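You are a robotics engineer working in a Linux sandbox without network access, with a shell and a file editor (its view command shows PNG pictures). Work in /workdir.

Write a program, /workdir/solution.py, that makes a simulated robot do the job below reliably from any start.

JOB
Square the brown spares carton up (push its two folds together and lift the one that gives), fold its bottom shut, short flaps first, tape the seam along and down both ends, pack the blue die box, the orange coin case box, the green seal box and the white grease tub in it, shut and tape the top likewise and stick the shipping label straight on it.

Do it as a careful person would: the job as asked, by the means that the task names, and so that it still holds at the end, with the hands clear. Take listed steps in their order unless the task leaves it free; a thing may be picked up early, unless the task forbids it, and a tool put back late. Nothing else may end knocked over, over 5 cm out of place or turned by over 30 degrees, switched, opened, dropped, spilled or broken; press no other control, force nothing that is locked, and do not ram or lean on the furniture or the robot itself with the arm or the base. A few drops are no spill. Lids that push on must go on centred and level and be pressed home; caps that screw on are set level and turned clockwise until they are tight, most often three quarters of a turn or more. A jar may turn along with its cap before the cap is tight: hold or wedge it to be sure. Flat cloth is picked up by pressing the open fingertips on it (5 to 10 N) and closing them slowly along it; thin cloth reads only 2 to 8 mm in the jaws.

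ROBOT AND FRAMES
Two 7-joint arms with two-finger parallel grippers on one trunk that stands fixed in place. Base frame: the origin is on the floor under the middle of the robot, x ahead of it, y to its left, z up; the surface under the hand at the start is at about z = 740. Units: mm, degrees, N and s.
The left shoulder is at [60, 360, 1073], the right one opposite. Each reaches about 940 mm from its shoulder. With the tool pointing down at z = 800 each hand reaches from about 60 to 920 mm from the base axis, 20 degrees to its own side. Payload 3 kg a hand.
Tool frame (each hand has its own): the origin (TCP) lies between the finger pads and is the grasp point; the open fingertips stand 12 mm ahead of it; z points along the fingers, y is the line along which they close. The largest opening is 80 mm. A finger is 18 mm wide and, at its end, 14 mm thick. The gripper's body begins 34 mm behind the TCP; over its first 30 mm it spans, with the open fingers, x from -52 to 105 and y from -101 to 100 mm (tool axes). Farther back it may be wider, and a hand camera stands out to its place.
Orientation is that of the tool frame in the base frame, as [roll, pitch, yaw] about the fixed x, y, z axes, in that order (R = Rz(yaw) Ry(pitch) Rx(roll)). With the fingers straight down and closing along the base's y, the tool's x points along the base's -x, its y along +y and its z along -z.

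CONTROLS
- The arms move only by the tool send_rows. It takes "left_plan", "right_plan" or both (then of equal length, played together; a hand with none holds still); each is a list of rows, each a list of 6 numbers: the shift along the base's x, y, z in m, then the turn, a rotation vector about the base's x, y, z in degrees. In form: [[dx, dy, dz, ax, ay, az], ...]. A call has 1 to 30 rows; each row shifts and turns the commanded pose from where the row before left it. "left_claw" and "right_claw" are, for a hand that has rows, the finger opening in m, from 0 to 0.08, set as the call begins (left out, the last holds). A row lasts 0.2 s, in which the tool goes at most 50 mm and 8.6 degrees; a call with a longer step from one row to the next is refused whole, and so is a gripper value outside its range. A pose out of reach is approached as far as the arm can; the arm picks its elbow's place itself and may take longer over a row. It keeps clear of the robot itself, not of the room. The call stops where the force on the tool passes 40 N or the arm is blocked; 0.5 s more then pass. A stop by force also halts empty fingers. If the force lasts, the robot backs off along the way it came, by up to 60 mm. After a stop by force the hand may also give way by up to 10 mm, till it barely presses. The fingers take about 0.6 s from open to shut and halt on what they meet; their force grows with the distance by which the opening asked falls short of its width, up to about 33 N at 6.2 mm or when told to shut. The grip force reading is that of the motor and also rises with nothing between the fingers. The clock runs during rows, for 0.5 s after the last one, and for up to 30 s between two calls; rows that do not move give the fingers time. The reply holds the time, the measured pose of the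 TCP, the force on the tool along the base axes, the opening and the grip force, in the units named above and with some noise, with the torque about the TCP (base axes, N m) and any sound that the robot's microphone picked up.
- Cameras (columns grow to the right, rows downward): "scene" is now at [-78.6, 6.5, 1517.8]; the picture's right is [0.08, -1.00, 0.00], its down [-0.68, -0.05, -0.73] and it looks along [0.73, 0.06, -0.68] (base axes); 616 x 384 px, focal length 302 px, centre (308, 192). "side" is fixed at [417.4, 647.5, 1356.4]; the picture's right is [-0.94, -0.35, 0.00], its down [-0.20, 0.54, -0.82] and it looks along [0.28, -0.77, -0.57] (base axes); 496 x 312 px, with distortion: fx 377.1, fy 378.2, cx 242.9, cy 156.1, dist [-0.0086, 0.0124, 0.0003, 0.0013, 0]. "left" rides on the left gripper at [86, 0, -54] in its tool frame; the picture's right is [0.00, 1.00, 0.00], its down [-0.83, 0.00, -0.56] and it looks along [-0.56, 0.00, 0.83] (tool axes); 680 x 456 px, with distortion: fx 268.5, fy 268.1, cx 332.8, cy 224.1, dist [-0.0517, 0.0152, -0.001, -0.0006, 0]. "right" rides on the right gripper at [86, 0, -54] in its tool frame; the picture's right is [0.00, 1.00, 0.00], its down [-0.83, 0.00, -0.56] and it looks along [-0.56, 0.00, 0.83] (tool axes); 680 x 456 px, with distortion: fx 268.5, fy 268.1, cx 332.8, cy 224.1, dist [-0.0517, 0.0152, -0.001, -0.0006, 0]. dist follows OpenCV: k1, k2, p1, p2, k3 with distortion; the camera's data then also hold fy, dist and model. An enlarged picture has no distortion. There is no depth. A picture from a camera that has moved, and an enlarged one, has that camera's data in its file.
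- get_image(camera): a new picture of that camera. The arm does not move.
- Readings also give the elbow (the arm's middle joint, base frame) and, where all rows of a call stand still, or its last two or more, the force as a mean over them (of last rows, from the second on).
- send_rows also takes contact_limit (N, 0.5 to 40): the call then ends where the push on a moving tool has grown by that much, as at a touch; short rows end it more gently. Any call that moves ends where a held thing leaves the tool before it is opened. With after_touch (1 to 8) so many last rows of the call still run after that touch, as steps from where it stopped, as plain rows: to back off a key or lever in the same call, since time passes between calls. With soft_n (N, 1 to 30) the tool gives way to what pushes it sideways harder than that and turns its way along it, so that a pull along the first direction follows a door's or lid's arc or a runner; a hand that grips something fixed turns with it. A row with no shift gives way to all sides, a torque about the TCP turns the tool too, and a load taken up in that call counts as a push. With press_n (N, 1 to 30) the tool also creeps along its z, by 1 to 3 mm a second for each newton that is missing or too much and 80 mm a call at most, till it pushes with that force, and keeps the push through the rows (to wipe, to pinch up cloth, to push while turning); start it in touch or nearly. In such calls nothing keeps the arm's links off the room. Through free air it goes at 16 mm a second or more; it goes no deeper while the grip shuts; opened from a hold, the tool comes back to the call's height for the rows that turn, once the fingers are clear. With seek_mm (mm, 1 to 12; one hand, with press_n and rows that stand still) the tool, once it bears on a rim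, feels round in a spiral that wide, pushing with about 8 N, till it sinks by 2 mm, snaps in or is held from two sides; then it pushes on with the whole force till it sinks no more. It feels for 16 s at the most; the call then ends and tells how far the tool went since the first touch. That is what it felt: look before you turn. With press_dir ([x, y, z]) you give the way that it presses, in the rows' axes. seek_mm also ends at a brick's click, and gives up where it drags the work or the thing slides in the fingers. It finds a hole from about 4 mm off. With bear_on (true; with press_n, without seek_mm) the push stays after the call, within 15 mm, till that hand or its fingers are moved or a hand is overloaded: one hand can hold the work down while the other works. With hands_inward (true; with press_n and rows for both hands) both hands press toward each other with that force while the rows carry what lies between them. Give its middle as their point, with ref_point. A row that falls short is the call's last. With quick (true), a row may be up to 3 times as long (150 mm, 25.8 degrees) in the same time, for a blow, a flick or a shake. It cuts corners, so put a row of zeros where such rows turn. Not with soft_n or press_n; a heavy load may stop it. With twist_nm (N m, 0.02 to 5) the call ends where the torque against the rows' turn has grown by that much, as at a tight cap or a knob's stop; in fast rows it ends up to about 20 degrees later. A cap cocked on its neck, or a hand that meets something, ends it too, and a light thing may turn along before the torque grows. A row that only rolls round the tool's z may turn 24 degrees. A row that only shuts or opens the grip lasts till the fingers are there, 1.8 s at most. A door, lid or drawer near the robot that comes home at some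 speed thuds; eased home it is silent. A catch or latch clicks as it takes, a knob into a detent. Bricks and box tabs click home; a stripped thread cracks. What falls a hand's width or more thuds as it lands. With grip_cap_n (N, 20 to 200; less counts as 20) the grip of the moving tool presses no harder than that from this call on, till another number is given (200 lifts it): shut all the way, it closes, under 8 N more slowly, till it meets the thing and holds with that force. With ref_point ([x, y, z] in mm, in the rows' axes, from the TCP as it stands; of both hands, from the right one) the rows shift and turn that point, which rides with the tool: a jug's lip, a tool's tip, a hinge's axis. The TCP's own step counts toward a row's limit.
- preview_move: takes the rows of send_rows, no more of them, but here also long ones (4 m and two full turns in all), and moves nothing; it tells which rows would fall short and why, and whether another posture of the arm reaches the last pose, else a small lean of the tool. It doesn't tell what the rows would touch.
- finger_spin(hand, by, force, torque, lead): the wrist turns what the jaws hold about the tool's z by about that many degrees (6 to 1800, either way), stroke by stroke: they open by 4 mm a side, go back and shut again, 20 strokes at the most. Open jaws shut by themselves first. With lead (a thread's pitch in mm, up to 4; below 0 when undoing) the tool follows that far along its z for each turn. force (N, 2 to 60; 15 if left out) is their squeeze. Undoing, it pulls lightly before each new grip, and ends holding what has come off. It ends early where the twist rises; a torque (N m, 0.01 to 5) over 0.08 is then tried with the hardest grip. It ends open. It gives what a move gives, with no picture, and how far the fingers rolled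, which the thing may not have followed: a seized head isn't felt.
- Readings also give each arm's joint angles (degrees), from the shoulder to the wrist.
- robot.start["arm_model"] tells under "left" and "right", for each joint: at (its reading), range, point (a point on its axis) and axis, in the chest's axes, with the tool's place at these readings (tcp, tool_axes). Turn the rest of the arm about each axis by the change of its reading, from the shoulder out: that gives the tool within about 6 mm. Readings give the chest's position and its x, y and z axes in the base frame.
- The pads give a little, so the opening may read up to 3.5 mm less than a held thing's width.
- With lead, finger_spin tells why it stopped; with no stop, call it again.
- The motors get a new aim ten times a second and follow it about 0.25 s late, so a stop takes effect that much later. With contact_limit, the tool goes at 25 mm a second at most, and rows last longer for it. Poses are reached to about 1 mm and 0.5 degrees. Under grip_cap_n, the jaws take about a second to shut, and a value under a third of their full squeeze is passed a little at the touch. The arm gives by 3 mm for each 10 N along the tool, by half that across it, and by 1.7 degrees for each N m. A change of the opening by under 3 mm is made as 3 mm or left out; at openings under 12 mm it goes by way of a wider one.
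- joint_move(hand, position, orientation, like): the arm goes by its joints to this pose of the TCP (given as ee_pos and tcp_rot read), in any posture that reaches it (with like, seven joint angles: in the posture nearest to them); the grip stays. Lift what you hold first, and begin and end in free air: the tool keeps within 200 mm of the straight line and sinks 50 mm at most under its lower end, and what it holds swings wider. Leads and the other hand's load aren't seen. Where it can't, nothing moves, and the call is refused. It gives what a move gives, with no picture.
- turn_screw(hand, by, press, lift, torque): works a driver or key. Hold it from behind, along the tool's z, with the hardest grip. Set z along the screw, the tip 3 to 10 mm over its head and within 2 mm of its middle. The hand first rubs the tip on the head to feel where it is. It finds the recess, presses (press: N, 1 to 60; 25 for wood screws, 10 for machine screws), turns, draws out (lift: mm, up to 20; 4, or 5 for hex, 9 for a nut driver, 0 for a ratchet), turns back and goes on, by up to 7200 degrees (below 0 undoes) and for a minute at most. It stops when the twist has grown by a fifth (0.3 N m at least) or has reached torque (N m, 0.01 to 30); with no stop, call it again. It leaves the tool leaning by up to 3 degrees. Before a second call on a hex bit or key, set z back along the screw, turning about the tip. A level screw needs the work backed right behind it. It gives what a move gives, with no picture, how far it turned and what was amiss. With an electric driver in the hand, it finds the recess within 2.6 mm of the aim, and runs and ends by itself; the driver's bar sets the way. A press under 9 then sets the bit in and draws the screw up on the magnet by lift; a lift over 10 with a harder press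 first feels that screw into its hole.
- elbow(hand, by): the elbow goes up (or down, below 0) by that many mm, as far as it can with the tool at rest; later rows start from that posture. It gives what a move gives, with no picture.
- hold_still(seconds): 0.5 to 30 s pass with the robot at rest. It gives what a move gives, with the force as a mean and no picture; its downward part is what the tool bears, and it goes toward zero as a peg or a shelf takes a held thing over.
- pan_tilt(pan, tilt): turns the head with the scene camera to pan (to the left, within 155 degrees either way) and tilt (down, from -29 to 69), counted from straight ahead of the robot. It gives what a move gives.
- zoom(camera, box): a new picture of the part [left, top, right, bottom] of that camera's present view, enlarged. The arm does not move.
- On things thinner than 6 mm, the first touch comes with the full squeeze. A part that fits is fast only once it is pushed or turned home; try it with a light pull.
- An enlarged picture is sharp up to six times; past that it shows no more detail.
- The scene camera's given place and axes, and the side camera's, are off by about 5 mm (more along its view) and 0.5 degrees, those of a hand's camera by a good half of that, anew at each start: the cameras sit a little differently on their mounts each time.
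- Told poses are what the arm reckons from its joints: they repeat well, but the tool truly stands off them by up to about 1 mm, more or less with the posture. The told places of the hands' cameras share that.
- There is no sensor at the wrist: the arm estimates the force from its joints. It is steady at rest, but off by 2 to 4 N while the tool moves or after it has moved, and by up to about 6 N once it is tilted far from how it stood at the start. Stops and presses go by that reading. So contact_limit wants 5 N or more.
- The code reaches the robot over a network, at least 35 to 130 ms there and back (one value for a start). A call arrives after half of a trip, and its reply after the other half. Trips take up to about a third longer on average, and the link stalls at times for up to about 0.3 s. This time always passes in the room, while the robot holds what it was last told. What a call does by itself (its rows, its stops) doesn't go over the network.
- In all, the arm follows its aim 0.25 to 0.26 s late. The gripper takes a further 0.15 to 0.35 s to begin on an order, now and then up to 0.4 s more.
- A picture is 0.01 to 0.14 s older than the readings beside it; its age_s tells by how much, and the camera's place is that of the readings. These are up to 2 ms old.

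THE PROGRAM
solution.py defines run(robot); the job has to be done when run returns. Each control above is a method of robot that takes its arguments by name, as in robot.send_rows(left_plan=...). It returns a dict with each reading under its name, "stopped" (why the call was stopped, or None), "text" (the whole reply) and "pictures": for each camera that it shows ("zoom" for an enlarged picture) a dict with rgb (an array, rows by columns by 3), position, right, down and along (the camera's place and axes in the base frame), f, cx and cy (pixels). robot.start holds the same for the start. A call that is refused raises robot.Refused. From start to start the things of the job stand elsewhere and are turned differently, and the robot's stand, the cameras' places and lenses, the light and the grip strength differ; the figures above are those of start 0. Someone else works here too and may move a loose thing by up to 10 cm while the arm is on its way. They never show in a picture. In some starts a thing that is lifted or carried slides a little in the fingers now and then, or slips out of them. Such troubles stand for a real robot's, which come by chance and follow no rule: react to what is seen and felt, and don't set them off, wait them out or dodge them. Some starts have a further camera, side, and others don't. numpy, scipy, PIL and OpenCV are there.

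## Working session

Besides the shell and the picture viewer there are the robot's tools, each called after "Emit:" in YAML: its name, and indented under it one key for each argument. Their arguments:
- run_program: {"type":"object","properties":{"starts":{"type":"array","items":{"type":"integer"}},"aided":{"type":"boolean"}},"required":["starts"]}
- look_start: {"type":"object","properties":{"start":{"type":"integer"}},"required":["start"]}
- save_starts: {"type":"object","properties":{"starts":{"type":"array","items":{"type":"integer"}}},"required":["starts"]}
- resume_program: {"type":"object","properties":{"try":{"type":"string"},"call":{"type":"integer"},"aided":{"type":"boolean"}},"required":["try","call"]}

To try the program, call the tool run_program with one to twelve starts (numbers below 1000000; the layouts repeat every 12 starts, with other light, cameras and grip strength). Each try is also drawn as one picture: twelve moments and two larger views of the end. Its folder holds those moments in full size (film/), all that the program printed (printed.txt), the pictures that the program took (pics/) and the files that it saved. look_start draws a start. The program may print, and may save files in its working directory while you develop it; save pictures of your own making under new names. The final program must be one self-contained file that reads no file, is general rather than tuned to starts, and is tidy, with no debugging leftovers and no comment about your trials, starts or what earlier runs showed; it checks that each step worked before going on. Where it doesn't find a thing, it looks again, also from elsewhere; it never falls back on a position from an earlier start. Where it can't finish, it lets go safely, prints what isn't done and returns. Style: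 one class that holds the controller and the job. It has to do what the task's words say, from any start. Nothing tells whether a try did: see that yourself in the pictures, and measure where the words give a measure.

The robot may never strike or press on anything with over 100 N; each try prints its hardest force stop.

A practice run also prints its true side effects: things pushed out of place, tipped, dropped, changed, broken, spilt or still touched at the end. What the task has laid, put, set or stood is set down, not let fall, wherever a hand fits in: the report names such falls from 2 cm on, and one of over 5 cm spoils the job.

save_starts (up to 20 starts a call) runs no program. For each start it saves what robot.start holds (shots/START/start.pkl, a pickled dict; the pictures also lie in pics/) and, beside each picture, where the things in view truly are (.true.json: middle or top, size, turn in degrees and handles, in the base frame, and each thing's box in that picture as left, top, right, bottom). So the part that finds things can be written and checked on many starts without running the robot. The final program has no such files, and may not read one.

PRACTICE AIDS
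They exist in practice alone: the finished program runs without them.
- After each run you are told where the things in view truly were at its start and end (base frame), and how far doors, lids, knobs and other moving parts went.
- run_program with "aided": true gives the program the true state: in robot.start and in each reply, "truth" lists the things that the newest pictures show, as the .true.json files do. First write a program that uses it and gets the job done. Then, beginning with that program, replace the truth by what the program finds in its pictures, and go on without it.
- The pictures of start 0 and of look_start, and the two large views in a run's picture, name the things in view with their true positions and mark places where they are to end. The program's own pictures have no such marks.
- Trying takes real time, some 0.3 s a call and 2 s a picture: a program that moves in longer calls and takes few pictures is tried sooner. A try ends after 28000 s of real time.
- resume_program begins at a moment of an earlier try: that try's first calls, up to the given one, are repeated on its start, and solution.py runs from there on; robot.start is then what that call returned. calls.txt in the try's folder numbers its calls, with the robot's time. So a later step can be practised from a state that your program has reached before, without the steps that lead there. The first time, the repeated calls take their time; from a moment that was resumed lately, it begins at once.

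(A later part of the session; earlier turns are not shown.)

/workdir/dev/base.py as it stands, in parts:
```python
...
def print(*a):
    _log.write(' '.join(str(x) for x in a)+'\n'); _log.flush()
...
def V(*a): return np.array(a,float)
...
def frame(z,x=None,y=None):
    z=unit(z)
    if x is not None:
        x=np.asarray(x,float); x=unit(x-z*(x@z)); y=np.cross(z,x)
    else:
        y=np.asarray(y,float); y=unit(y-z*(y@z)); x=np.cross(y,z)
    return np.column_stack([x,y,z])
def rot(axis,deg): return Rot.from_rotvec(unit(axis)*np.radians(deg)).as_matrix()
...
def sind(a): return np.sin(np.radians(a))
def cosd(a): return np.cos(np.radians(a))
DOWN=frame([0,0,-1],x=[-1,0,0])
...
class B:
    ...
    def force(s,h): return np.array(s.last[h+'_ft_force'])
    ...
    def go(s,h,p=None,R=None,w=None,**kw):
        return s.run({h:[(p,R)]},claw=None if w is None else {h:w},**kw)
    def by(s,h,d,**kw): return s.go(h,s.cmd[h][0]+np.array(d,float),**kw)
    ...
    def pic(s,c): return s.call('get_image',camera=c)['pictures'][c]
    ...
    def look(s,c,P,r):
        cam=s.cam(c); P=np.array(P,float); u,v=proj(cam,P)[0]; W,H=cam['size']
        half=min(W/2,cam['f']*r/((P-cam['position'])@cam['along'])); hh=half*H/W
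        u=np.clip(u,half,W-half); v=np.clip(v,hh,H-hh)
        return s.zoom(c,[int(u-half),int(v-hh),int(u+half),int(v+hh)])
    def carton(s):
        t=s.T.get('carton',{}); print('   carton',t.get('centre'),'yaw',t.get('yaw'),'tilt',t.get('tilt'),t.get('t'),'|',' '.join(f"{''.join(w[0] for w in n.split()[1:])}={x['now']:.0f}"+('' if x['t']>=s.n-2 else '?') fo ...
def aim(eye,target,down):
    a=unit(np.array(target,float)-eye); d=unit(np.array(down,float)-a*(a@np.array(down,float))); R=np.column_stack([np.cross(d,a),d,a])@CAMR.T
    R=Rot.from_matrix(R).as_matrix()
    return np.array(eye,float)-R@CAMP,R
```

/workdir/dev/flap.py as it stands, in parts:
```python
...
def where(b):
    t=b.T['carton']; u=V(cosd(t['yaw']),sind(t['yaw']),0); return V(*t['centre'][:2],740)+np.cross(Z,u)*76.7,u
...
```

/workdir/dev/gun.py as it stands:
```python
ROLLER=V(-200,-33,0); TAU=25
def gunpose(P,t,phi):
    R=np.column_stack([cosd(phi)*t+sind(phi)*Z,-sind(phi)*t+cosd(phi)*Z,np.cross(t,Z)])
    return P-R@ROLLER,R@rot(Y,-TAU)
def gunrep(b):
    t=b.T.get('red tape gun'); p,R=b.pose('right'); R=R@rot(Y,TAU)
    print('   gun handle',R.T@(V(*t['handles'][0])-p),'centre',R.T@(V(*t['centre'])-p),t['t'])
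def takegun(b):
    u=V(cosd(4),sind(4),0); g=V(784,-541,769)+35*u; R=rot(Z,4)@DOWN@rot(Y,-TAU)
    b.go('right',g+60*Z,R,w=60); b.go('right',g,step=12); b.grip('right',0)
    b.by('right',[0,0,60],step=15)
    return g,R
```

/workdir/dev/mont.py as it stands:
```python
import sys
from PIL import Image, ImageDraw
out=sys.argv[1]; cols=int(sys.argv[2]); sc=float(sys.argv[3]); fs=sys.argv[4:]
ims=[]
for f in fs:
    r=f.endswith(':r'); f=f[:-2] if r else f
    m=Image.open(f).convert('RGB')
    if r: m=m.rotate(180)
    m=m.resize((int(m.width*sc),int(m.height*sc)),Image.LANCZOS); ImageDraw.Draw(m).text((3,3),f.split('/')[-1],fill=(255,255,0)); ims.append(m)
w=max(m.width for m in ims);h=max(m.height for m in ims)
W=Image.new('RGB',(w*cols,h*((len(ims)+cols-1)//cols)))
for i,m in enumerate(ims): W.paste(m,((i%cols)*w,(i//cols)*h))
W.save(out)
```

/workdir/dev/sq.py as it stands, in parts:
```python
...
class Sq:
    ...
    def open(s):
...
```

```bash
cd /workdir; ./dev/pr; ls runs/028*/pics
```

```text
#2 r [ 639.7 -450.9 1051.3] e[-0.3 -0.9  1.3] a0.2 F[-1.   1.9 -0.3] w60.0
#3 r [ 818.9 -538.6  828.1] e[-0.  -0.  -0.9] a0.3 F[-1.3  1.7  1. ] w60.0
#4 r [ 819.6 -538.6  770.2] e[ 0.7 -0.   1.2] a0.3 F[-0.5  0.5 -0.1] w60.0
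#5 r [ 819.1 -538.8  769.6] e[ 0.2 -0.2  0.6] a0.3 F[-2.   0.9 -0.9] w22.0
#6 r [ 819.  -538.8  828.7] e[ 0.1 -0.2 -0.3] a0.3 F[ 0.   3.8 -4.2] w22.0
#7 r [ 620.5 -479.4 1000.3] e[0.5 0.6 0.3] a0.3 F[-0.1  3.  -4.2] w22.0
   gun handle [35.6 -0.   0.2] centre [-57.9  17.3   0.5] 9
#10 l [ 672.1  -11.7 1014.4] e[0.4 0.3 0. ] a0.3 F[-1.6  1.6  0.4] w49.9
#11 l [672.1 -11.9 984.5] e[0.4 0.1 0.1] a0.2 F[-0.2  2.2  2.2] w49.9
#12 l [672.5 -11.1 934.2] e[0.8 0.9 4.8] a0.3 F[ 1.   2.5 13.5] w49.0
   carton [595.0, -107.0, 866.0] yaw -90.0 tilt 90 13 | bbf=88 fbf=88 lbf=90 rbf=90 lw=88 rw=88
#14 r [ 673.7 -332.4 1136.6] e[ 2.   0.3 -0.2] a0.7 F[-1.1  2.3 -4.2] w22.0
[-95.3, 12.5, 94.7, 119.6, -140.8, 4.3, -45.5]
#15 r [ 673.3 -292.8 1057.3] e[ 1.6 -0.1  0.5] a0.4 F[ 0.7  3.7 -4.1] w22.0
ready 15 [-75.6, 20.7, 81.1, 125.9, -145.6, 19.4, -44.8]
   gun handle [34.8  0.1 -0.5] centre [-58.   17.5   0.1] 16
195_side.json
195_side.png
196_scene.json
196_scene.png
203_right.json
203_right.png
204_scene.json
204_scene.png
208_scene.json
208_scene.png
211_scene.json
211_scene.png
212_right.json
212_right.png
213_side.json
213_side.png
```

```bash
cd /workdir; python3 dev/mont.py /tmp/m.png 2 1 runs/028*/pics/203_right.png runs/028*/pics/212_right.png runs/028*/pics/211_scene.png runs/028*/pics/213_side.png; tail -8 runs/028*/calls.txt
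```

```text
167 305.6 s send_rows
168 308.8 s send_rows
169 308.8 s get_image
170 316.2 s send_rows
171 318.7 s send_rows
172 318.7 s get_image
173 318.8 s get_image
174 318.8 s get_image
```

View /tmp/m.png

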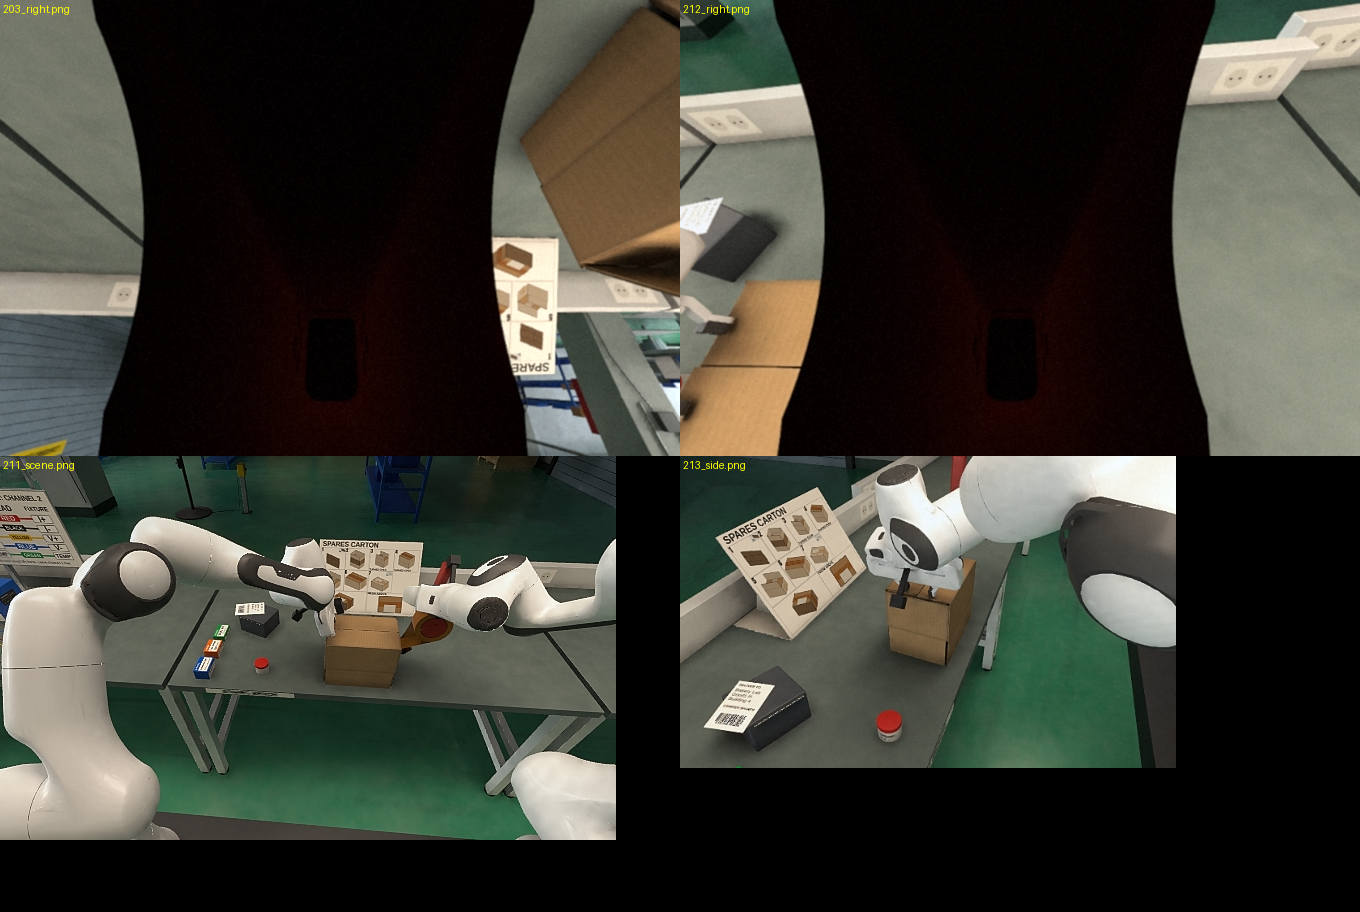

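```bash
cd /workdir/dev; cat > e1.py <<'E'
def run(robot):
    b=B(robot); b.pic('scene'); c,u=where(b); v=np.cross(Z,u); t=-u; top=920.4
    E=c-t*(113.4+12); E[2]=top; ph=95
    def rep(P):
        b.look('scene',P,110); b.carton(); gunrep(b); print('   M',b.last['right_moment'],'q',b.last['right_joint angles'],'LF',b.force('left'))
    b.go('right',*gunpose(E+t*0-Z*60,t,ph),step=2,hold=3); rep(E)
    b.go('right',*gunpose(E+t*5-Z*60,t,ph),step=2,hold=3); rep(E)
    b.go('right',*gunpose(E+t*5-Z*30,t,ph),step=4,hold=2); rep(E)
    b.go('right',*gunpose(E+t*5-Z*0,t,ph),step=4,hold=2); rep(E)
    K=E+t*12
    b.run({'right':[gunpose(K+7*(-t*cosd(a)+Z*sind(a))+Z*3*sind(a),t,ph) for a in (0,30,60,90)]},step=3,hold=2); rep(E)
    for d in (30,70):
        b.go('right',*gunpose(K+t*d+Z*10,t,ph),step=4,hold=2); rep(E+t*50)
    b.pic('left'); b.pic('scene')
E
./mk sq.py flap.py gun.py e1.py
```

```text
(no output)
```

Emit:
resume_program:
  try: "028_start0"
  call: 174
  aided: true

```text
start 0: the program ran to its end; ended at 336 s after 17 calls; force stops 0; side effects: sp carton back bottom is still touched; sp carton front bottom is still touched; sp gun is still touched; picture: runs/029_start0/film.png
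truly, at the start (base frame, mm): brown spares carton middle [731.0, -161.0, 742.0], turned -105.0 degrees; blue die box middle [618.0, 131.0, 760.0], turned -73.0 degrees; brown spares carton inside top [688.0, -149.0, 818.0], turned -105.0 degrees; orange coin case box middle [624.0, 32.0, 757.0], turned -41.0 degrees; green seal box middle [724.0, 100.0, 752.0], turned -23.0 degrees; white grease tub middle [645.0, 223.0, 759.0], turned 169.0 degrees; shipping label middle [839.0, 260.0, 815.0], turned -95.0 degrees; brown spares carton back bottom flap middle [607.0, -283.0, 751.0], turned to 0.0 degrees (shut 90.0, open 0.0); brown spares carton back wall middle [693.0, -306.0, 751.0], turned to 178.0 degrees (shut 90.0, open 0.0); brown spares carton right bottom flap middle [602.0, -318.0, 744.0], turned to -0.0 degrees (shut 90.0, open 0.0); brown spares carton front bottom flap middle [645.0, -138.0, 742.0], turned to 0.0 degrees (shut 90.0, open 0.0); brown spares carton left bottom flap middle [658.0, -105.0, 748.0], turned to 0.0 degrees (shut 90.0, open 0.0); brown spares carton left wall middle [740.0, -127.0, 748.0], turned to 2.0 degrees (shut 90.0, open 0.0); brown spares carton back top flap middle [779.0, -328.0, 751.0], turned to 0.0 degrees (shut 90.0, open 0.0); brown spares carton front top flap middle [817.0, -183.0, 742.0], turned to 0.0 degrees (shut 90.0, open 0.0); brown spares carton left top flap middle [822.0, -148.0, 748.0], turned to 0.0 degrees (shut 90.0, open 0.0)
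truly, at the end (base frame, mm): brown spares carton middle [595.0, -107.0, 866.0], turned -90.0 degrees; blue die box middle [619.0, 419.0, 760.0], turned 0.0 degrees; brown spares carton inside top [672.0, -107.0, 911.0], turned -90.0 degrees; orange coin case box middle [719.0, 419.0, 757.0], turned 0.0 degrees; green seal box middle [819.0, 419.0, 752.0], turned -1.0 degrees; white grease tub middle [645.0, 223.0, 759.0], turned 169.0 degrees; shipping label middle [904.0, 316.0, 815.0], turned -169.0 degrees; brown spares carton left bottom flap middle [671.0, -37.0, 913.0], turned to 89.7 degrees (shut 90.0, open 0.0); brown spares carton left wall middle [673.0, 2.0, 866.0], turned to 87.7 degrees (shut 90.0, open 0.0); red tape gun middle [672.0, -213.0, 1068.0], turned 84.0 degrees; brown spares carton front bottom flap middle [633.0, -107.0, 917.0], turned to 89.5 degrees (shut 90.0, open 0.0); brown spares carton back bottom flap middle [710.0, -113.0, 917.0], turned to 89.4 degrees (shut 90.0, open 0.0); brown spares carton back wall middle [749.0, -114.0, 866.0], turned to 92.3 degrees (shut 90.0, open 0.0); brown spares carton left top flap middle [673.0, 1.0, 781.0], turned to 0.0 degrees (shut 90.0, open 0.0); brown spares carton right bottom flap middle [673.0, -184.0, 913.0], turned to 89.7 degrees (shut 90.0, open 0.0); brown spares carton front top flap middle [596.0, -107.0, 778.0], turned to 0.8 degrees (shut 90.0, open 0.0)
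truly, parts that move: brown spares carton back bottom flap turns from 90 (shut) to 0 (open) degrees: 0 at the start, 0 to 89.4 on the way, 89.4 at the end; brown spares carton back wall turns from 90 (shut) to 0 (open) degrees: 178 at the start, 92.2 to 178 on the way, 92.3 at the end; brown spares carton right bottom flap turns from 90 (shut) to 0 (open) degrees: -0 at the start, -0 to 89.7 on the way, 89.7 at the end; brown spares carton front bottom flap turns from 90 (shut) to 0 (open) degrees: 0 at the start, 0 to 89.5 on the way, 89.5 at the end; brown spares carton left bottom flap turns from 90 (shut) to 0 (open) degrees: 0 at the start, 0 to 89.7 on the way, 89.7 at the end; brown spares carton left wall turns from 90 (shut) to 0 (open) degrees: 2 at the start, 2 to 87.8 on the way, 87.7 at the end; brown spares carton back top flap turns from 90 (shut) to 0 (open) degrees: 0 at the start, 0 to 1.5 on the way, 1.3 at the end; brown spares carton front top flap turns from 90 (shut) to 0 (open) degrees: 0 at the start, 0 to 0.9 on the way, 0.8 at the end
```

```bash
cd /workdir; ./dev/pr; ./dev/zm 4 0.6 1 8
```

```text
#2 r [ 671.9 -283.8 1056.3] e[ 0.2 -1.1 -0.5] a1.0 F[-0.6  0.7 -5.3] w22.0
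   carton [595.0, -107.0, 867.0] yaw -90.0 tilt 90 3 | bbf=89 fbf=89 lbf=90 rbf=90 lw=88
   gun handle [34.8 -0.3  0.2] centre [-58.2  17.4   1.1] 3
   M [-0.86, 0.19, -0.43] q [-74.5, 19.6, 81.1, 126.5, -144.7, 20.9, -45.0] LF [-0.3  1.8 10.8]
#4 r [ 671.4 -279.8 1056.5] e[-0.3 -2.1 -0.3] a1.8 F[-0.5 -1.7 -5.4] w22.0
   carton [595.0, -107.0, 867.0] yaw -90.0 tilt 90 5 | bbf=89 fbf=89 lbf=90 rbf=90 lw=88 rw=88
   gun handle [35.6  0.2 -0.2] centre [-58.6  17.6   0.4] 5
   M [-1.2, 0.25, -0.45] q [-73.9, 18.7, 81.0, 126.7, -144.0, 21.3, -45.4] LF [-0.6  2.9 11.1]
   !! ['heard: rip']
#6 r [ 671.4 -278.8 1086.5] e[-0.3 -1.1 -0.3] a1.6 F[-0.3 -1.8 -6.5] w22.0
   carton [595.0, -106.0, 867.0] yaw -90.0 tilt 90 7 | bbf=89 fbf=89 lbf=90 rbf=90 lw=88 rw=88
   gun handle [34.6  0.2  0.7] centre [-58.6  17.7   0.5] 7
   M [-1.15, 0.22, -0.35] q [-79.4, 13.7, 85.6, 124.6, -140.5, 15.8, -45.2] LF [0.1 3.2 8.4]
   !! ['heard: rip, rip']
#8 r [ 672.  -279.2 1117. ] e[ 0.3 -1.5  0.2] a1.3 F[ 0.  -0.4 -2.5] w22.0
   carton [595.0, -107.0, 866.0] yaw -90.0 tilt 90 9 | bbf=89 fbf=89 lbf=90 rbf=90 lw=88 rw=88?
   gun handle [35.  -0.5  0.1] centre [-58.   17.7   0.9] 9
   M [-0.75, 0.45, -0.67] q [-89.0, 9.0, 94.0, 122.3, -137.3, 10.3, -44.8] LF [1.1 2.4 9.5]
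#10 r [ 671.4 -270.1 1127.8] e[-0.3  0.6  1. ] a0.3 F[-0.1  1.4 -2.8] w22.0
   carton [595.0, -107.0, 866.0] yaw -90.0 tilt 90 11 | bbf=89 fbf=89 lbf=90 rbf=90 lw=88 rw=88?
   gun handle [35.3 -0.3 -0.3] centre [-58.5  17.3   0.4] 11
   M [0.09, 0.16, -0.32] q [-92.0, 9.3, 97.6, 122.0, -134.0, 9.7, -46.8] LF [1.2 2.3 9.1]
#12 r [ 671.4 -240.1 1127.8] e[-0.3  0.6  1. ] a0.2 F[ 0.3  2.3 -1.4] w22.0
   carton [595.0, -107.0, 866.0] yaw -90.0 tilt 90 13 | bbf=89 fbf=89 lbf=90 rbf=90 lw=88 rw=88?
   gun handle [35.3 -0.3  0.6] centre [-58.5  17.2   0.6] 13
   M [0.07, 0.25, -0.06] q [-87.4, 8.8, 96.1, 122.3, -127.9, 12.0, -51.2] LF [-0.1  2.1  9.8]
   !! ['heard: rip, rip']
#14 r [ 671.6 -200.7 1127.8] e[-0.1  0.   1. ] a0.2 F[-0.1  2.  -1.7] w22.0
   carton [595.0, -107.0, 866.0] yaw -90.0 tilt 90 15 | bbf=89 fbf=90 lbf=90 rbf=90 lw=88 rw=88?
   gun handle [35.4  0.2  0.5] centre [-58.5  17.5   0.3] 15
   M [0.03, 0.29, -0.39] q [-78.4, 9.0, 91.7, 122.4, -121.5, 16.2, -55.6] LF [0.1 1.9 9.3]
```

View /tmp/m.png

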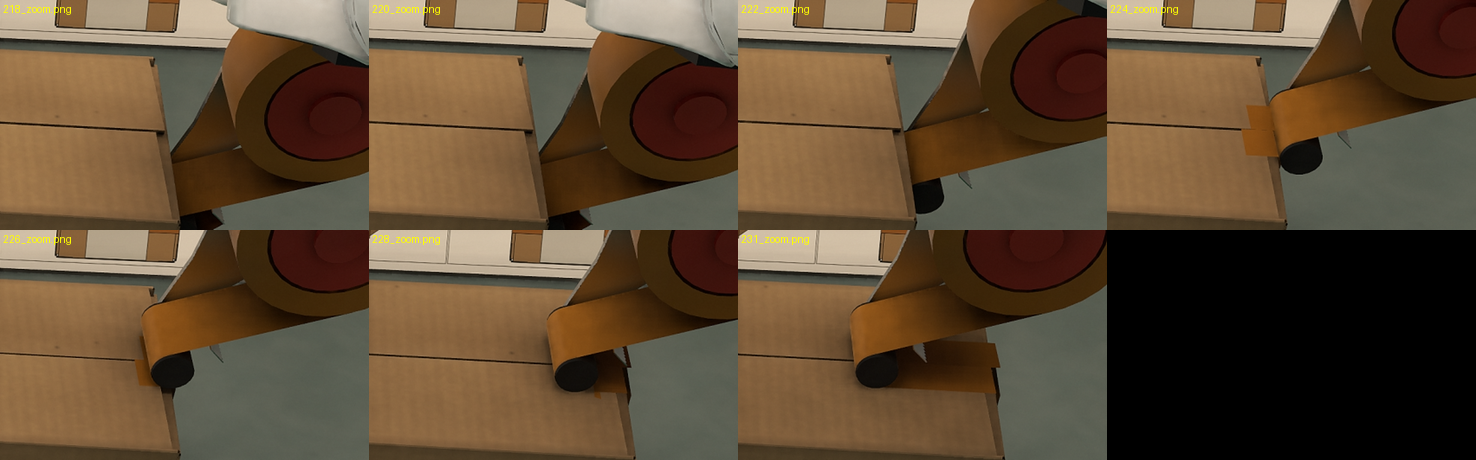

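```bash
cd /workdir/dev; tail -2 ../runs/029*/calls.txt; cat > e1.py <<'E'
def run(robot):
    b=B(robot); b.pic('scene'); c,u=where(b); v=np.cross(Z,u); t=-u; top=920.4
    E=c-t*(113.4+12); E[2]=top; ph=95; K=E+t*12
    def rep(P):
        b.look('scene',P,110); b.carton(); print('   M',b.last['right_moment'],'q',b.last['right_joint angles'],'LF',b.force('left'))
    b.go('right',*gunpose(K+t*110+Z*9,t,ph),step=6,hold=2); rep(K+t*60)
    b.by('left',Z*15,step=3,hold=3); rep(K+t*130)
    b.by('left',t*150+Z*60); 
    b.go('left',*aim(V(640,200,900),V(672,0,880),-Z)); b.pic('left'); rep(K+t*130)
    b.go('right',*gunpose(K+t*170+Z*8,t,80),step=6,hold=2); rep(K+t*170)
    b.go('right',*gunpose(K+t*226+Z*8,t,65),step=6,hold=2); rep(K+t*200); b.look('left',K+t*226,110)
E
./mk sq.py flap.py gun.py e1.py
```

```text
190 336.3 s get_image
191 336.4 s get_image
```

Emit:
resume_program:
  try: "029_start0"
  call: 191
  aided: true

```text
start 0: the program ran to its end; ended at 356 s after 14 calls; force stops 0; side effects: sp gun is still touched; picture: runs/030_start0/film.png
truly, at the start (base frame, mm): brown spares carton middle [731.0, -161.0, 742.0], turned -105.0 degrees; blue die box middle [618.0, 131.0, 760.0], turned -73.0 degrees; brown spares carton inside top [688.0, -149.0, 818.0], turned -105.0 degrees; orange coin case box middle [624.0, 32.0, 757.0], turned -41.0 degrees; green seal box middle [724.0, 100.0, 752.0], turned -23.0 degrees; white grease tub middle [645.0, 223.0, 759.0], turned 169.0 degrees; shipping label middle [839.0, 260.0, 815.0], turned -95.0 degrees; brown spares carton back bottom flap middle [607.0, -283.0, 751.0], turned to 0.0 degrees (shut 90.0, open 0.0); brown spares carton back wall middle [693.0, -306.0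, 751.0], turned to 178.0 degrees (shut 90.0, open 0.0); brown spares carton right bottom flap middle [602.0, -318.0, 744.0], turned to -0.0 degrees (shut 90.0, open 0.0); brown spares carton front bottom flap middle [645.0, -138.0, 742.0], turned to 0.0 degrees (shut 90.0, open 0.0); brown spares carton left bottom flap middle [658.0, -105.0, 748.0], turned to 0.0 degrees (shut 90.0, open 0.0); brown spares carton left wall middle [740.0, -127.0, 748.0], turned to 2.0 degrees (shut 90.0, open 0.0); brown spares carton back top flap middle [779.0, -328.0, 751.0], turned to 0.0 degrees (shut 90.0, open 0.0); brown spares carton front top flap middle [817.0, -183.0, 742.0], turned to 0.0 degrees (shut 90.0, open 0.0); brown spares carton left top flap middle [822.0, -148.0, 748.0], turned to 0.0 degrees (shut 90.0, open 0.0)
truly, at the end (base frame, mm): brown spares carton middle [594.0, -104.0, 869.0], turned -90.0 degrees; blue die box middle [619.0, 419.0, 760.0], turned 0.0 degrees; brown spares carton inside top [671.0, -103.0, 914.0], turned -90.0 degrees; green seal box middle [819.0, 419.0, 752.0], turned -1.0 degrees; white grease tub middle [645.0, 223.0, 759.0], turned 169.0 degrees; shipping label middle [904.0, 316.0, 815.0], turned -169.0 degrees; red tape gun middle [672.0, 18.0, 1080.0], turned -89.0 degrees; brown spares carton left wall middle [672.0, 5.0, 866.0], turned to 87.7 degrees (shut 90.0, open 0.0); brown spares carton left bottom flap middle [670.0, -32.0, 914.0], turned to 89.7 degrees (shut 90.0, open 0.0); brown spares carton left top flap middle [672.0, 3.0, 781.0], turned to 0.0 degrees (shut 90.0, open 0.0); brown spares carton front bottom flap middle [633.0, -103.0, 920.0], turned to 89.6 degrees (shut 90.0, open 0.0); brown spares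 carton back bottom flap middle [710.0, -109.0, 920.0], turned to 89.6 degrees (shut 90.0, open 0.0); brown spares carton back wall middle [748.0, -110.0, 869.0], turned to 92.3 degrees (shut 90.0, open 0.0); brown spares carton front top flap middle [595.0, -106.0, 780.0], turned to 1.3 degrees (shut 90.0, open 0.0); brown spares carton back top flap middle [748.0, -113.0, 780.0], turned to 0.6 degrees (shut 90.0, open 0.0); label feeder middle [881.0, 278.0, 777.0], turned -113.0 degrees
truly, parts that move: brown spares carton back bottom flap turns from 90 (shut) to 0 (open) degrees: 0 at the start, 0 to 89.6 on the way, 89.6 at the end; brown spares carton back wall turns from 90 (shut) to 0 (open) degrees: 178 at the start, 92.2 to 178 on the way, 92.3 at the end; brown spares carton right bottom flap turns from 90 (shut) to 0 (open) degrees: -0 at the start, -0 to 89.7 on the way, 89.7 at the end; brown spares carton front bottom flap turns from 90 (shut) to 0 (open) degrees: 0 at the start, 0 to 89.6 on the way, 89.6 at the end; brown spares carton left bottom flap turns from 90 (shut) to 0 (open) degrees: 0 at the start, 0 to 89.7 on the way, 89.7 at the end; brown spares carton left wall turns from 90 (shut) to 0 (open) degrees: 2 at the start, 2 to 87.8 on the way, 87.7 at the end; brown spares carton back top flap turns from 90 (shut) to 0 (open) degrees: 0 at the start, 0 to 0.6 on the way, 0.6 at the end; brown spares carton front top flap turns from 90 (shut) to 0 (open) degrees: 0 at the start, 0 to 1.3 on the way, 1.3 at the end
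```

```bash
cd /workdir; ./dev/pr; ./dev/zm 3 0.7 1 8
```

```text
   !! ['heard: rip']
#2 r [ 672.  -161.1 1127.6] e[ 0.3 -0.4  1.8] a0.4 F[-1.  -0.8  8.4] w22.0
   carton [595.0, -107.0, 866.0] yaw -90.0 tilt 90 3 | bbf=90 fbf=90 lbf=90 rbf=90 lw=88
   M [0.23, 0.44, -0.06] q [-66.3, 11.0, 84.7, 121.5, -117.0, 21.0, -59.3] LF [0.5 1.9 8.8]
#4 l [671.9 -11.4 944.7] e[-0.5  0.  -3.2] a0.1 F[-0.6 -0.4 -0.1] w49.9
   carton [594.0, -107.0, 866.0] yaw -90.0 tilt 90 5 | bbf=90 fbf=90 lbf=90 rbf=90 lw=88
   M [0.22, 0.53, -0.04] q [-66.3, 11.0, 84.6, 121.5, -116.8, 20.8, -59.5] LF [-0.6 -0.4 -0.1]
#6 l [ 671.3  138.1 1004.2] e[-1.1 -0.5 -3.7] a0.1 F[0.6 0.  2.7] w49.9
   !! ['left hand out of reach, approached as far as the arm can: row 12 (row 12: joint 2, 5 at its end (1 is at the shoulder); short by 7.0 mm and 7.0 degrees)']
#7 l [663.2 126.5 928.5] e[0. 0. 0.] a0.0 F[1.3 0.3 3.7] w49.9
   carton [594.0, -107.0, 866.0] yaw -90.0 tilt 90 9 | bbf=90 fbf=90 lbf=90 rbf=90 lw=88 rw=88
   M [0.17, 0.38, -0.27] q [-66.2, 10.9, 84.7, 121.5, -117.0, 21.0, -59.2] LF [1.3 0.3 3.7]
   !! ['heard: rip, rip, rip']
#10 r [ 671.7  -48.2 1133.9] e[ 0.  -0.   2.8] a1.0 F[-0.4  2.2  6.9] w22.0
   carton [594.0, -107.0, 866.0] yaw -90.0 tilt 90 11 | bbf=90 fbf=90 lbf=90 rbf=90? lw=88 rw=88?
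   M [-0.56, 0.37, -0.29] q [-35.8, 20.7, 73.6, 114.5, -104.9, 47.1, -84.8] LF [2.7 2.4 4.4]
   !! ['heard: rip, rip, rip']
#12 r [ 671.6   59.7 1125.2] e[-0.1 -0.5  1.6] a1.3 F[-0.3  0.6  2.2] w22.0
   carton [594.0, -104.0, 869.0] yaw -90.0 tilt 90 13 | bbf=90 fbf=90 lbf=90 rbf=90? lw=88 rw=88?
   M [-0.55, 0.24, -0.05] q [-7.3, 34.3, 63.0, 99.5, -106.7, 70.0, -101.1] LF [2.  1.6 4.8]
```

View /tmp/m.png

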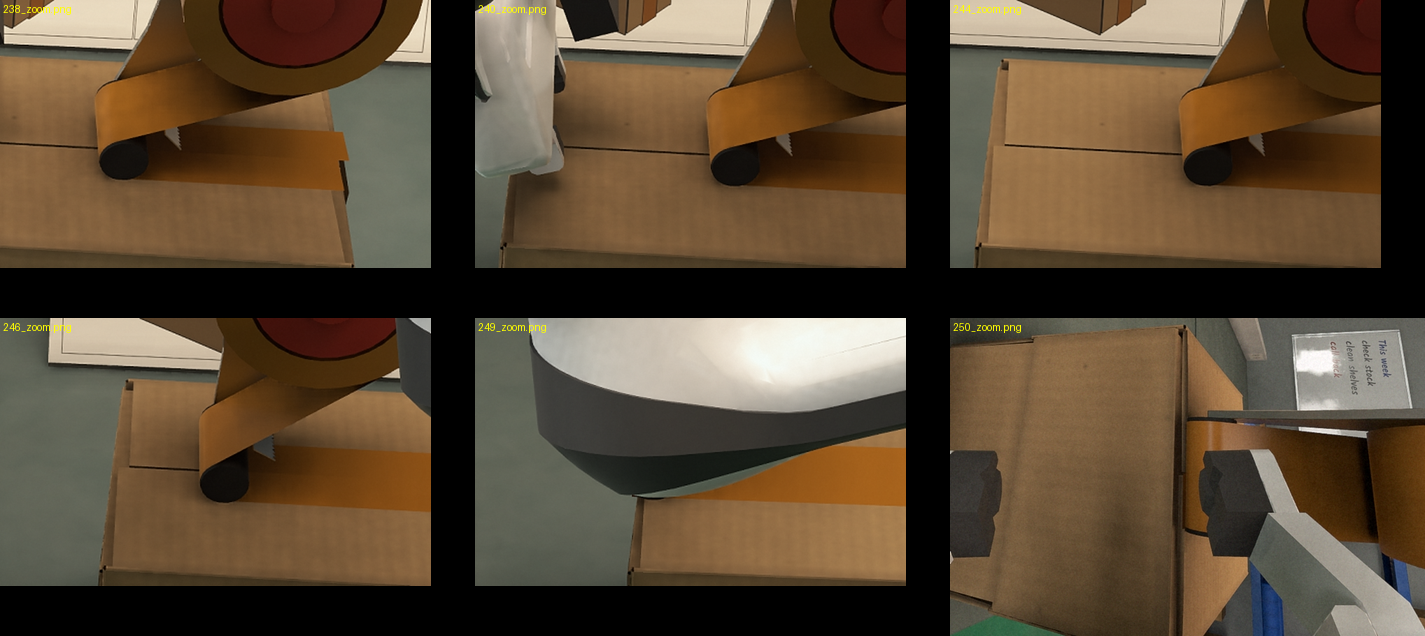

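```bash
cd /workdir/dev; tail -6 ../runs/030*/calls.txt; cat > e1.py <<'E'
def run(robot):
    b=B(robot); c,u=V(671,-110,740),-Y; v=np.cross(Z,u); t=-u; top=920.4
    E=c-t*(113.4+12); E[2]=top; ph=95; K=E+t*12; N=K+t*226.8
    def rep():
        b.look('side',N-Z*20,100); b.carton(); print('   M',b.last['right_moment'],'q',b.last['right_joint angles'])
    b.go('left',V(700,300,900),frame(-Z,x=Y)); b.go('left',V(600,520,1000),DOWN)
    b.go('right',*gunpose(K+t*200+Z*10,t,38),step=6,hold=2); rep()
    b.go('right',*gunpose(N+Z*11,t,38),step=4,hold=2); rep()
    b.run({'right':[gunpose(N+12*(t*sind(a)+Z*cosd(a)),t,38) for a in (30,60,90)]},step=3,hold=2); rep()
    b.go('right',*gunpose(N+t*11-Z*30,t,38),step=4,hold=2); rep()
    b.go('right',*gunpose(N+t*10-Z*60,t,38),step=4,hold=2); rep()
    for ph in (44,50,56,62):
        b.go('right',*gunpose(N+t*10-Z*60,t,ph),step=4,hold=2); rep()
E
./mk sq.py flap.py gun.py e1.py
```

```text
200 346.7 s zoom
201 351.5 s send_rows
202 351.5 s zoom
203 356.3 s send_rows
204 356.3 s zoom
205 356.4 s zoom
```

Emit:
resume_program:
  try: "030_start0"
  call: 202
  aided: true

```text
start 0: the program ran to its end; ended at 384 s after 22 calls; force stops 0; side effects: sp gun is still touched; picture: runs/031_start0/film.png
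truly, at the start (base frame, mm): brown spares carton middle [731.0, -161.0, 742.0], turned -105.0 degrees; blue die box middle [618.0, 131.0, 760.0], turned -73.0 degrees; brown spares carton inside top [688.0, -149.0, 818.0], turned -105.0 degrees; orange coin case box middle [624.0, 32.0, 757.0], turned -41.0 degrees; green seal box middle [724.0, 100.0, 752.0], turned -23.0 degrees; white grease tub middle [645.0, 223.0, 759.0], turned 169.0 degrees; shipping label middle [839.0, 260.0, 815.0], turned -95.0 degrees; brown spares carton back bottom flap middle [607.0, -283.0, 751.0], turned to 0.0 degrees (shut 90.0, open 0.0); brown spares carton back wall middle [693.0, -306.0, 751.0], turned to 178.0 degrees (shut 90.0, open 0.0); brown spares carton right bottom flap middle [602.0, -318.0, 744.0], turned to -0.0 degrees (shut 90.0, open 0.0); brown spares carton front bottom flap middle [645.0, -138.0, 742.0], turned to 0.0 degrees (shut 90.0, open 0.0); brown spares carton left bottom flap middle [658.0, -105.0, 748.0], turned to 0.0 degrees (shut 90.0, open 0.0); brown spares carton left wall middle [740.0, -127.0, 748.0], turned to 2.0 degrees (shut 90.0, open 0.0); brown spares carton back top flap middle [779.0, -328.0, 751.0], turned to 0.0 degrees (shut 90.0, open 0.0); brown spares carton front top flap middle [817.0, -183.0, 742.0], turned to 0.0 degrees (shut 90.0, open 0.0); brown spares carton left top flap middle [822.0, -148.0, 748.0], turned to 0.0 degrees (shut 90.0, open 0.0)
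truly, at the end (base frame, mm): brown spares carton middle [594.0, -124.0, 866.0], turned -89.0 degrees; blue die box middle [619.0, 419.0, 760.0], turned 0.0 degrees; brown spares carton inside top [671.0, -122.0, 911.0], turned -89.0 degrees; orange coin case box middle [719.0, 419.0, 757.0], turned 0.0 degrees; green seal box middle [819.0, 419.0, 752.0], turned -1.0 degrees; white grease tub middle [645.0, 223.0, 759.0], turned 169.0 degrees; shipping label middle [904.0, 316.0, 815.0], turned -169.0 degrees; red tape gun middle [672.0, 37.0, 1004.0], turned -90.0 degrees; brown spares carton left bottom flap middle [669.0, -52.0, 913.0], turned to 89.7 degrees (shut 90.0, open 0.0); brown spares carton left wall middle [670.0, -14.0, 866.0], turned to 87.7 degrees (shut 90.0, open 0.0); brown spares carton front bottom flap middle [632.0, -123.0, 917.0], turned to 89.6 degrees (shut 90.0, open 0.0); brown spares carton back bottom flap middle [710.0, -128.0, 917.0], turned to 89.7 degrees (shut 90.0, open 0.0); brown spares carton left top flap middle [670.0, -14.0, 782.0], turned to 0.0 degrees (shut 90.0, open 0.0); brown spares carton back wall middle [748.0, -127.0, 866.0], turned to 92.3 degrees (shut 90.0, open 0.0); brown spares carton front top flap middle [595.0, -124.0, 778.0], turned to 1.4 degrees (shut 90.0, open 0.0); brown spares carton right wall middle [673.0, -237.0, 866.0], turned to 87.7 degrees (shut 90.0, open 0.0)
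truly, parts that move: brown spares carton back bottom flap turns from 90 (shut) to 0 (open) degrees: 0 at the start, 0 to 89.7 on the way, 89.7 at the end; brown spares carton back wall turns from 90 (shut) to 0 (open) degrees: 178 at the start, 92.3 to 178 on the way, 92.3 at the end; brown spares carton right bottom flap turns from 90 (shut) to 0 (open) degrees: -0 at the start, -0 to -0 on the way, -0 at the end; brown spares carton front bottom flap turns from 90 (shut) to 0 (open) degrees: 0 at the start, 0 to 89.6 on the way, 89.6 at the end; brown spares carton left bottom flap turns from 90 (shut) to 0 (open) degrees: 0 at the start, 0 to 89.7 on the way, 89.7 at the end; brown spares carton left wall turns from 90 (shut) to 0 (open) degrees: 2 at the start, 2 to 87.7 on the way, 87.7 at the end; brown spares carton back top flap turns from 90 (shut) to 0 (open) degrees: 0 at the start, 0 to 0 on the way, 0 at the end; brown spares carton front top flap turns from 90 (shut) to 0 (open) degrees: 0 at the start, 0 to 1.5 on the way, 1.4 at the end
```

```bash
cd /workdir; ./dev/pr; ./dev/zm 3 0.8 1 9
```

```text
#1 l [699.9 299.8 899.7] e[-0.1 -0.2 -0.3] a0.6 F[1.  1.3 1.9] w49.9
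#2 l [600.5 519.  999.7] e[ 0.5 -1.  -0.3] a0.1 F[0.  0.4 1.2] w49.9
   !! ['heard: rip, rip']
   !! ['heard: rip, rip']
#4 r [ 671.8  113.6 1075.8] e[ 0.8 -0.3 -3.7] a0.4 F[-0.9  3.7 -0.8] w22.6
   carton [594.0, -107.0, 866.0] yaw -90.0 tilt 90 6 | bbf=90 fbf=90 lbf=90 lw=88 rw=88
   M [-0.71, 0.22, -0.32] q [12.7, 45.2, 51.8, 87.3, -112.8, 85.6, -120.7]
   !! ['heard: rip']
#7 r [ 671.8  140.7 1076.9] e[ 0.8  0.  -3.6] a0.9 F[-0.5  3.5 -1.9] w22.6
   carton [594.0, -107.0, 866.0] yaw -90.0 tilt 90 8 | bbf=90 fbf=90 lbf=90 lw=88 rw=88
   M [-0.71, 0.12, -0.52] q [16.5, 49.0, 51.9, 81.3, -114.2, 87.1, -122.7]
#9 r [ 671.7  152.4 1064.9] e[ 0.7 -0.3 -4.6] a1.0 F[-1.   3.5 -5.6] w22.0
   carton [594.0, -108.0, 866.0] yaw -90.0 tilt 90 10 | bbf=90 fbf=90 lbf=90 lw=88 rw=88?
   M [-0.01, 0.25, -0.47] q [18.9, 51.2, 50.7, 78.6, -114.7, 87.4, -122.6]
#11 r [ 671.9  151.9 1034.9] e[ 0.9  0.2 -4.6] a1.1 F[ 0.6  3.9 -4.2] w22.0
   carton [594.0, -108.0, 866.0] yaw -90.0 tilt 90 12 | bbf=90 fbf=90 lbf=90 lw=88 rw=88?
   M [-0.06, 0.65, -0.46] q [18.9, 53.7, 50.5, 79.1, -116.7, 87.8, -120.3]
#13 r [ 671.7  150.6 1004.4] e[ 0.7 -0.1 -5.1] a1.0 F[ 1.3  3.1 -5.3] w22.0
   carton [594.0, -108.0, 866.0] yaw -90.0 tilt 90 14 | bbf=90 fbf=90 lbf=90 lw=88 rw=88?
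   M [0.0, 0.59, -0.42] q [19.8, 55.4, 48.6, 79.4, -117.3, 87.3, -117.9]
#15 r [ 672.1  134.6 1018. ] e[ 1.1  0.3 -5.1] a0.9 F[-0.1  3.  -6.5] w22.0
   carton [594.0, -108.0, 866.0] yaw -90.0 tilt 90 16 | bbf=90 fbf=90 lbf=90 lw=88 rw=88?
   M [-0.21, 0.2, -0.5] q [15.2, 51.6, 50.6, 84.4, -115.5, 84.4, -112.8]
#17 r [ 672.   117.6 1030.2] e[ 1.   0.9 -4.6] a1.0 F[-1.   2.5 -6.4] w22.0
   carton [594.0, -108.0, 866.0] yaw -90.0 tilt 90 18 | bbf=90 fbf=90 lbf=90 lw=88 rw=88?
   M [-0.08, 0.39, -0.36] q [9.6, 49.0, 54.2, 89.2, -115.1, 82.1, -107.4]
#19 r [ 672.2   98.3 1039.8] e[ 1.2  0.4 -4.9] a0.8 F[ 0.   3.2 -5.7] w22.0
   carton [594.0, -116.0, 866.0] yaw -90.0 tilt 90 20 | bbf=90 fbf=90 lbf=90 lw=88 rw=88
   M [-0.16, 0.19, -0.27] q [4.5, 45.5, 56.3, 93.8, -113.7, 78.0, -102.2]
#21 r [ 671.7   78.7 1047.6] e[ 0.7  0.5 -4.9] a0.9 F[-0.1  4.3 -4.8] w22.0
   carton [594.0, -124.0, 866.0] yaw -89.0 tilt 90 22 | bbf=90 fbf=90 lbf=90 lw=88 rw=88
   M [-0.14, 0.42, -0.5] q [-1.0, 42.1, 58.3, 98.5, -112.9, 73.4, -96.3]
```

View /tmp/m.png

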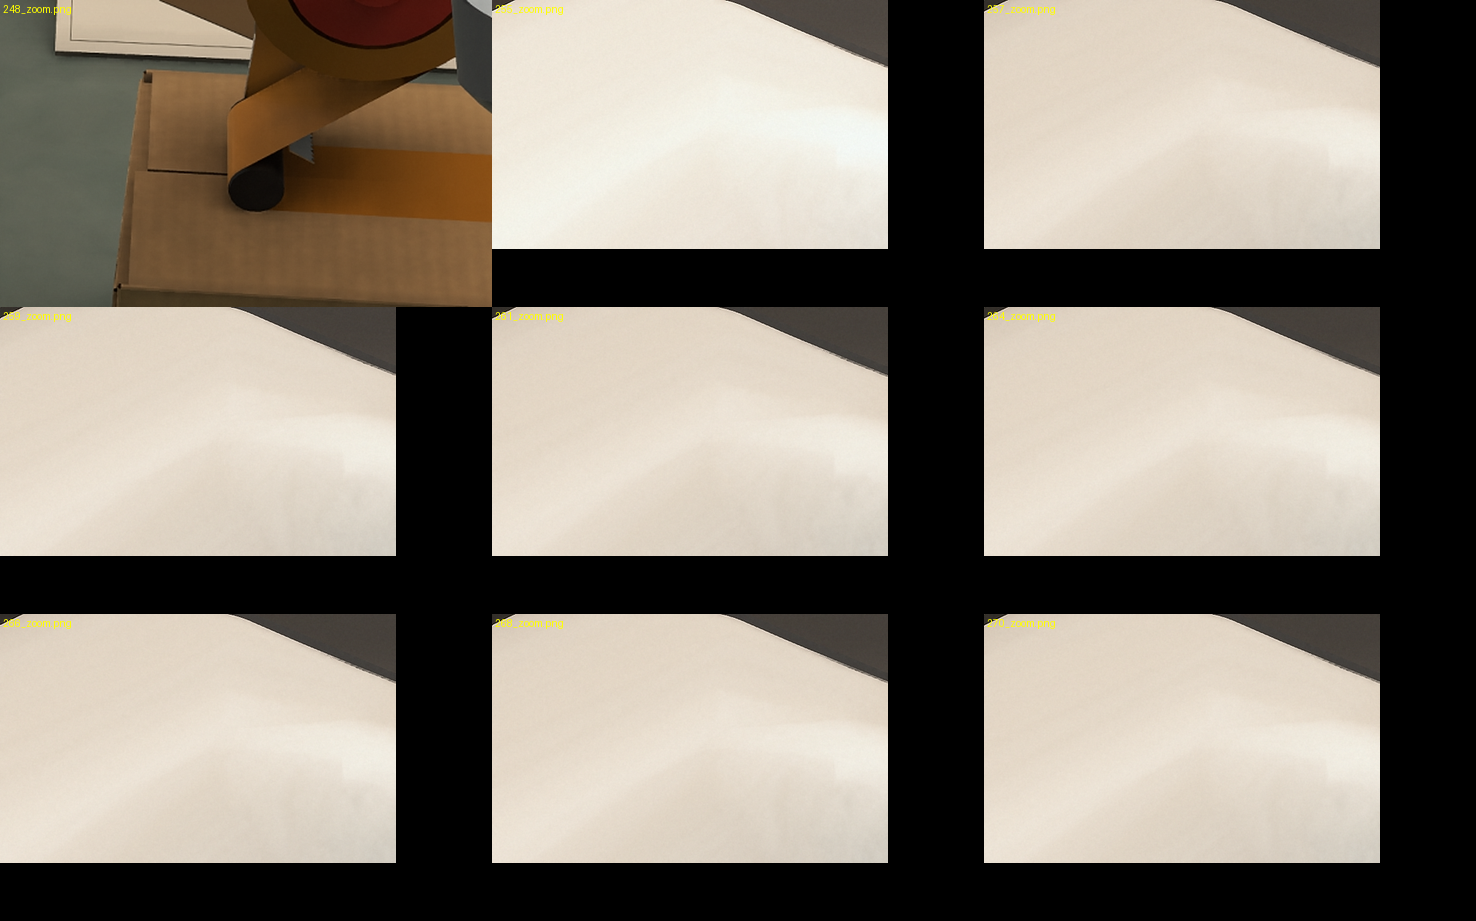

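```bash
cd /workdir; ls runs/031*/film; python3 -c "
from PIL import Image
im=Image.open('runs/031_start0/film.png'); print(im.size); w,h=im.size; im.crop((0,int(h*0.55),w,h)).save('/tmp/m.png')"
```

```text
00_336s.png
01_336s.png
02_354s.png
03_354s.png
04_354s.png
05_354s.png
06_375s.png
07_375s.png
08_375s.png
09_375s.png
10_384s.png
11_384s.png
(1280, 1000)
```

View /tmp/m.png

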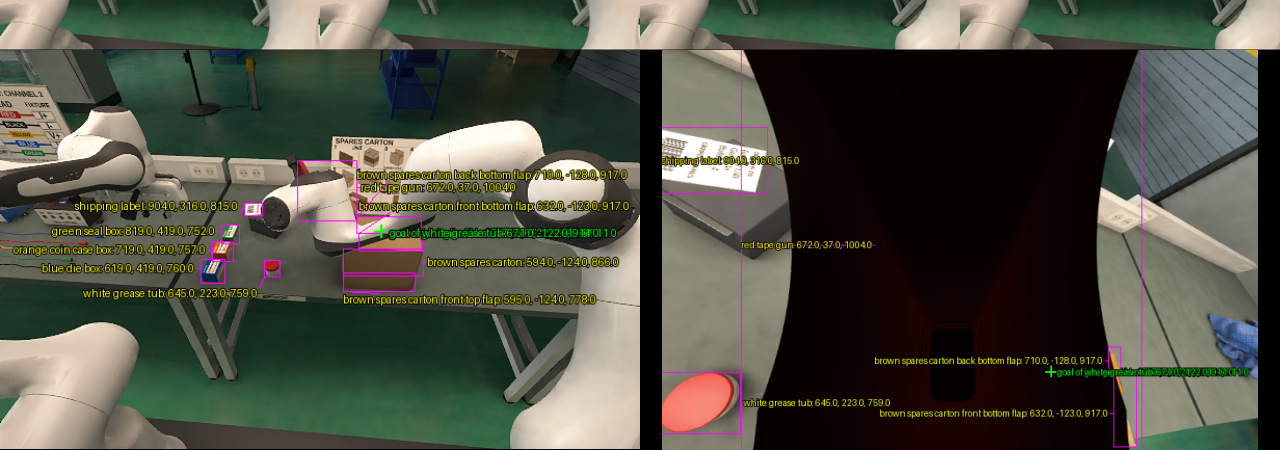

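```bash
cd /workdir/dev; cat > e1.py <<'E'
def run(robot):
    b=B(robot); c,u=V(671,-110,740),-Y; v=np.cross(Z,u); t=-u; top=920.4
    E=c-t*(113.4+12); E[2]=top; ph=95; K=E+t*12; N=K+t*226.8
    b.cmd['right']=gunpose(V(671.7,-110,0)+t*(170-113.4)+Z*(top+8),t,80)
    def rep():
        b.look('left',N-Z*20,100); b.carton(); print('   M',b.last['right_moment'])
    R=frame(V(0,-sind(35),-cosd(35)),x=Y)
    b.go('left',V(700,300,900),R); b.go('left',V(790,300,900),rot(Z,-15)@R)
    b.go('right',*gunpose(K+t*200+Z*9,t,38),step=6,hold=2); rep()
    b.go('right',*gunpose(N+Z*10,t,38),step=4,hold=2); rep()
    b.run({'right':[gunpose(N+11*(t*sind(a)+Z*cosd(a)),t,38) for a in (30,60,90)]},step=3,hold=2); rep()
    b.go('right',*gunpose(N+t*6-Z*30,t,38),step=4,hold=2); rep()
    b.go('right',*gunpose(N+t*0-Z*60,t,38),step=4,hold=2); rep()
    for ph in (50,60):
        b.go('right',*gunpose(N+t*0-Z*60,t,ph),step=4,hold=2); rep()
    b.go('right',*gunpose(N+t*30-Z*60,t,50),step=4,hold=2); rep()
    b.go('right',*gunpose(N+t*60+Z*60,t,60),step=10,hold=2); rep()
E
./mk sq.py flap.py gun.py e1.py
```

```text
(no output)
```

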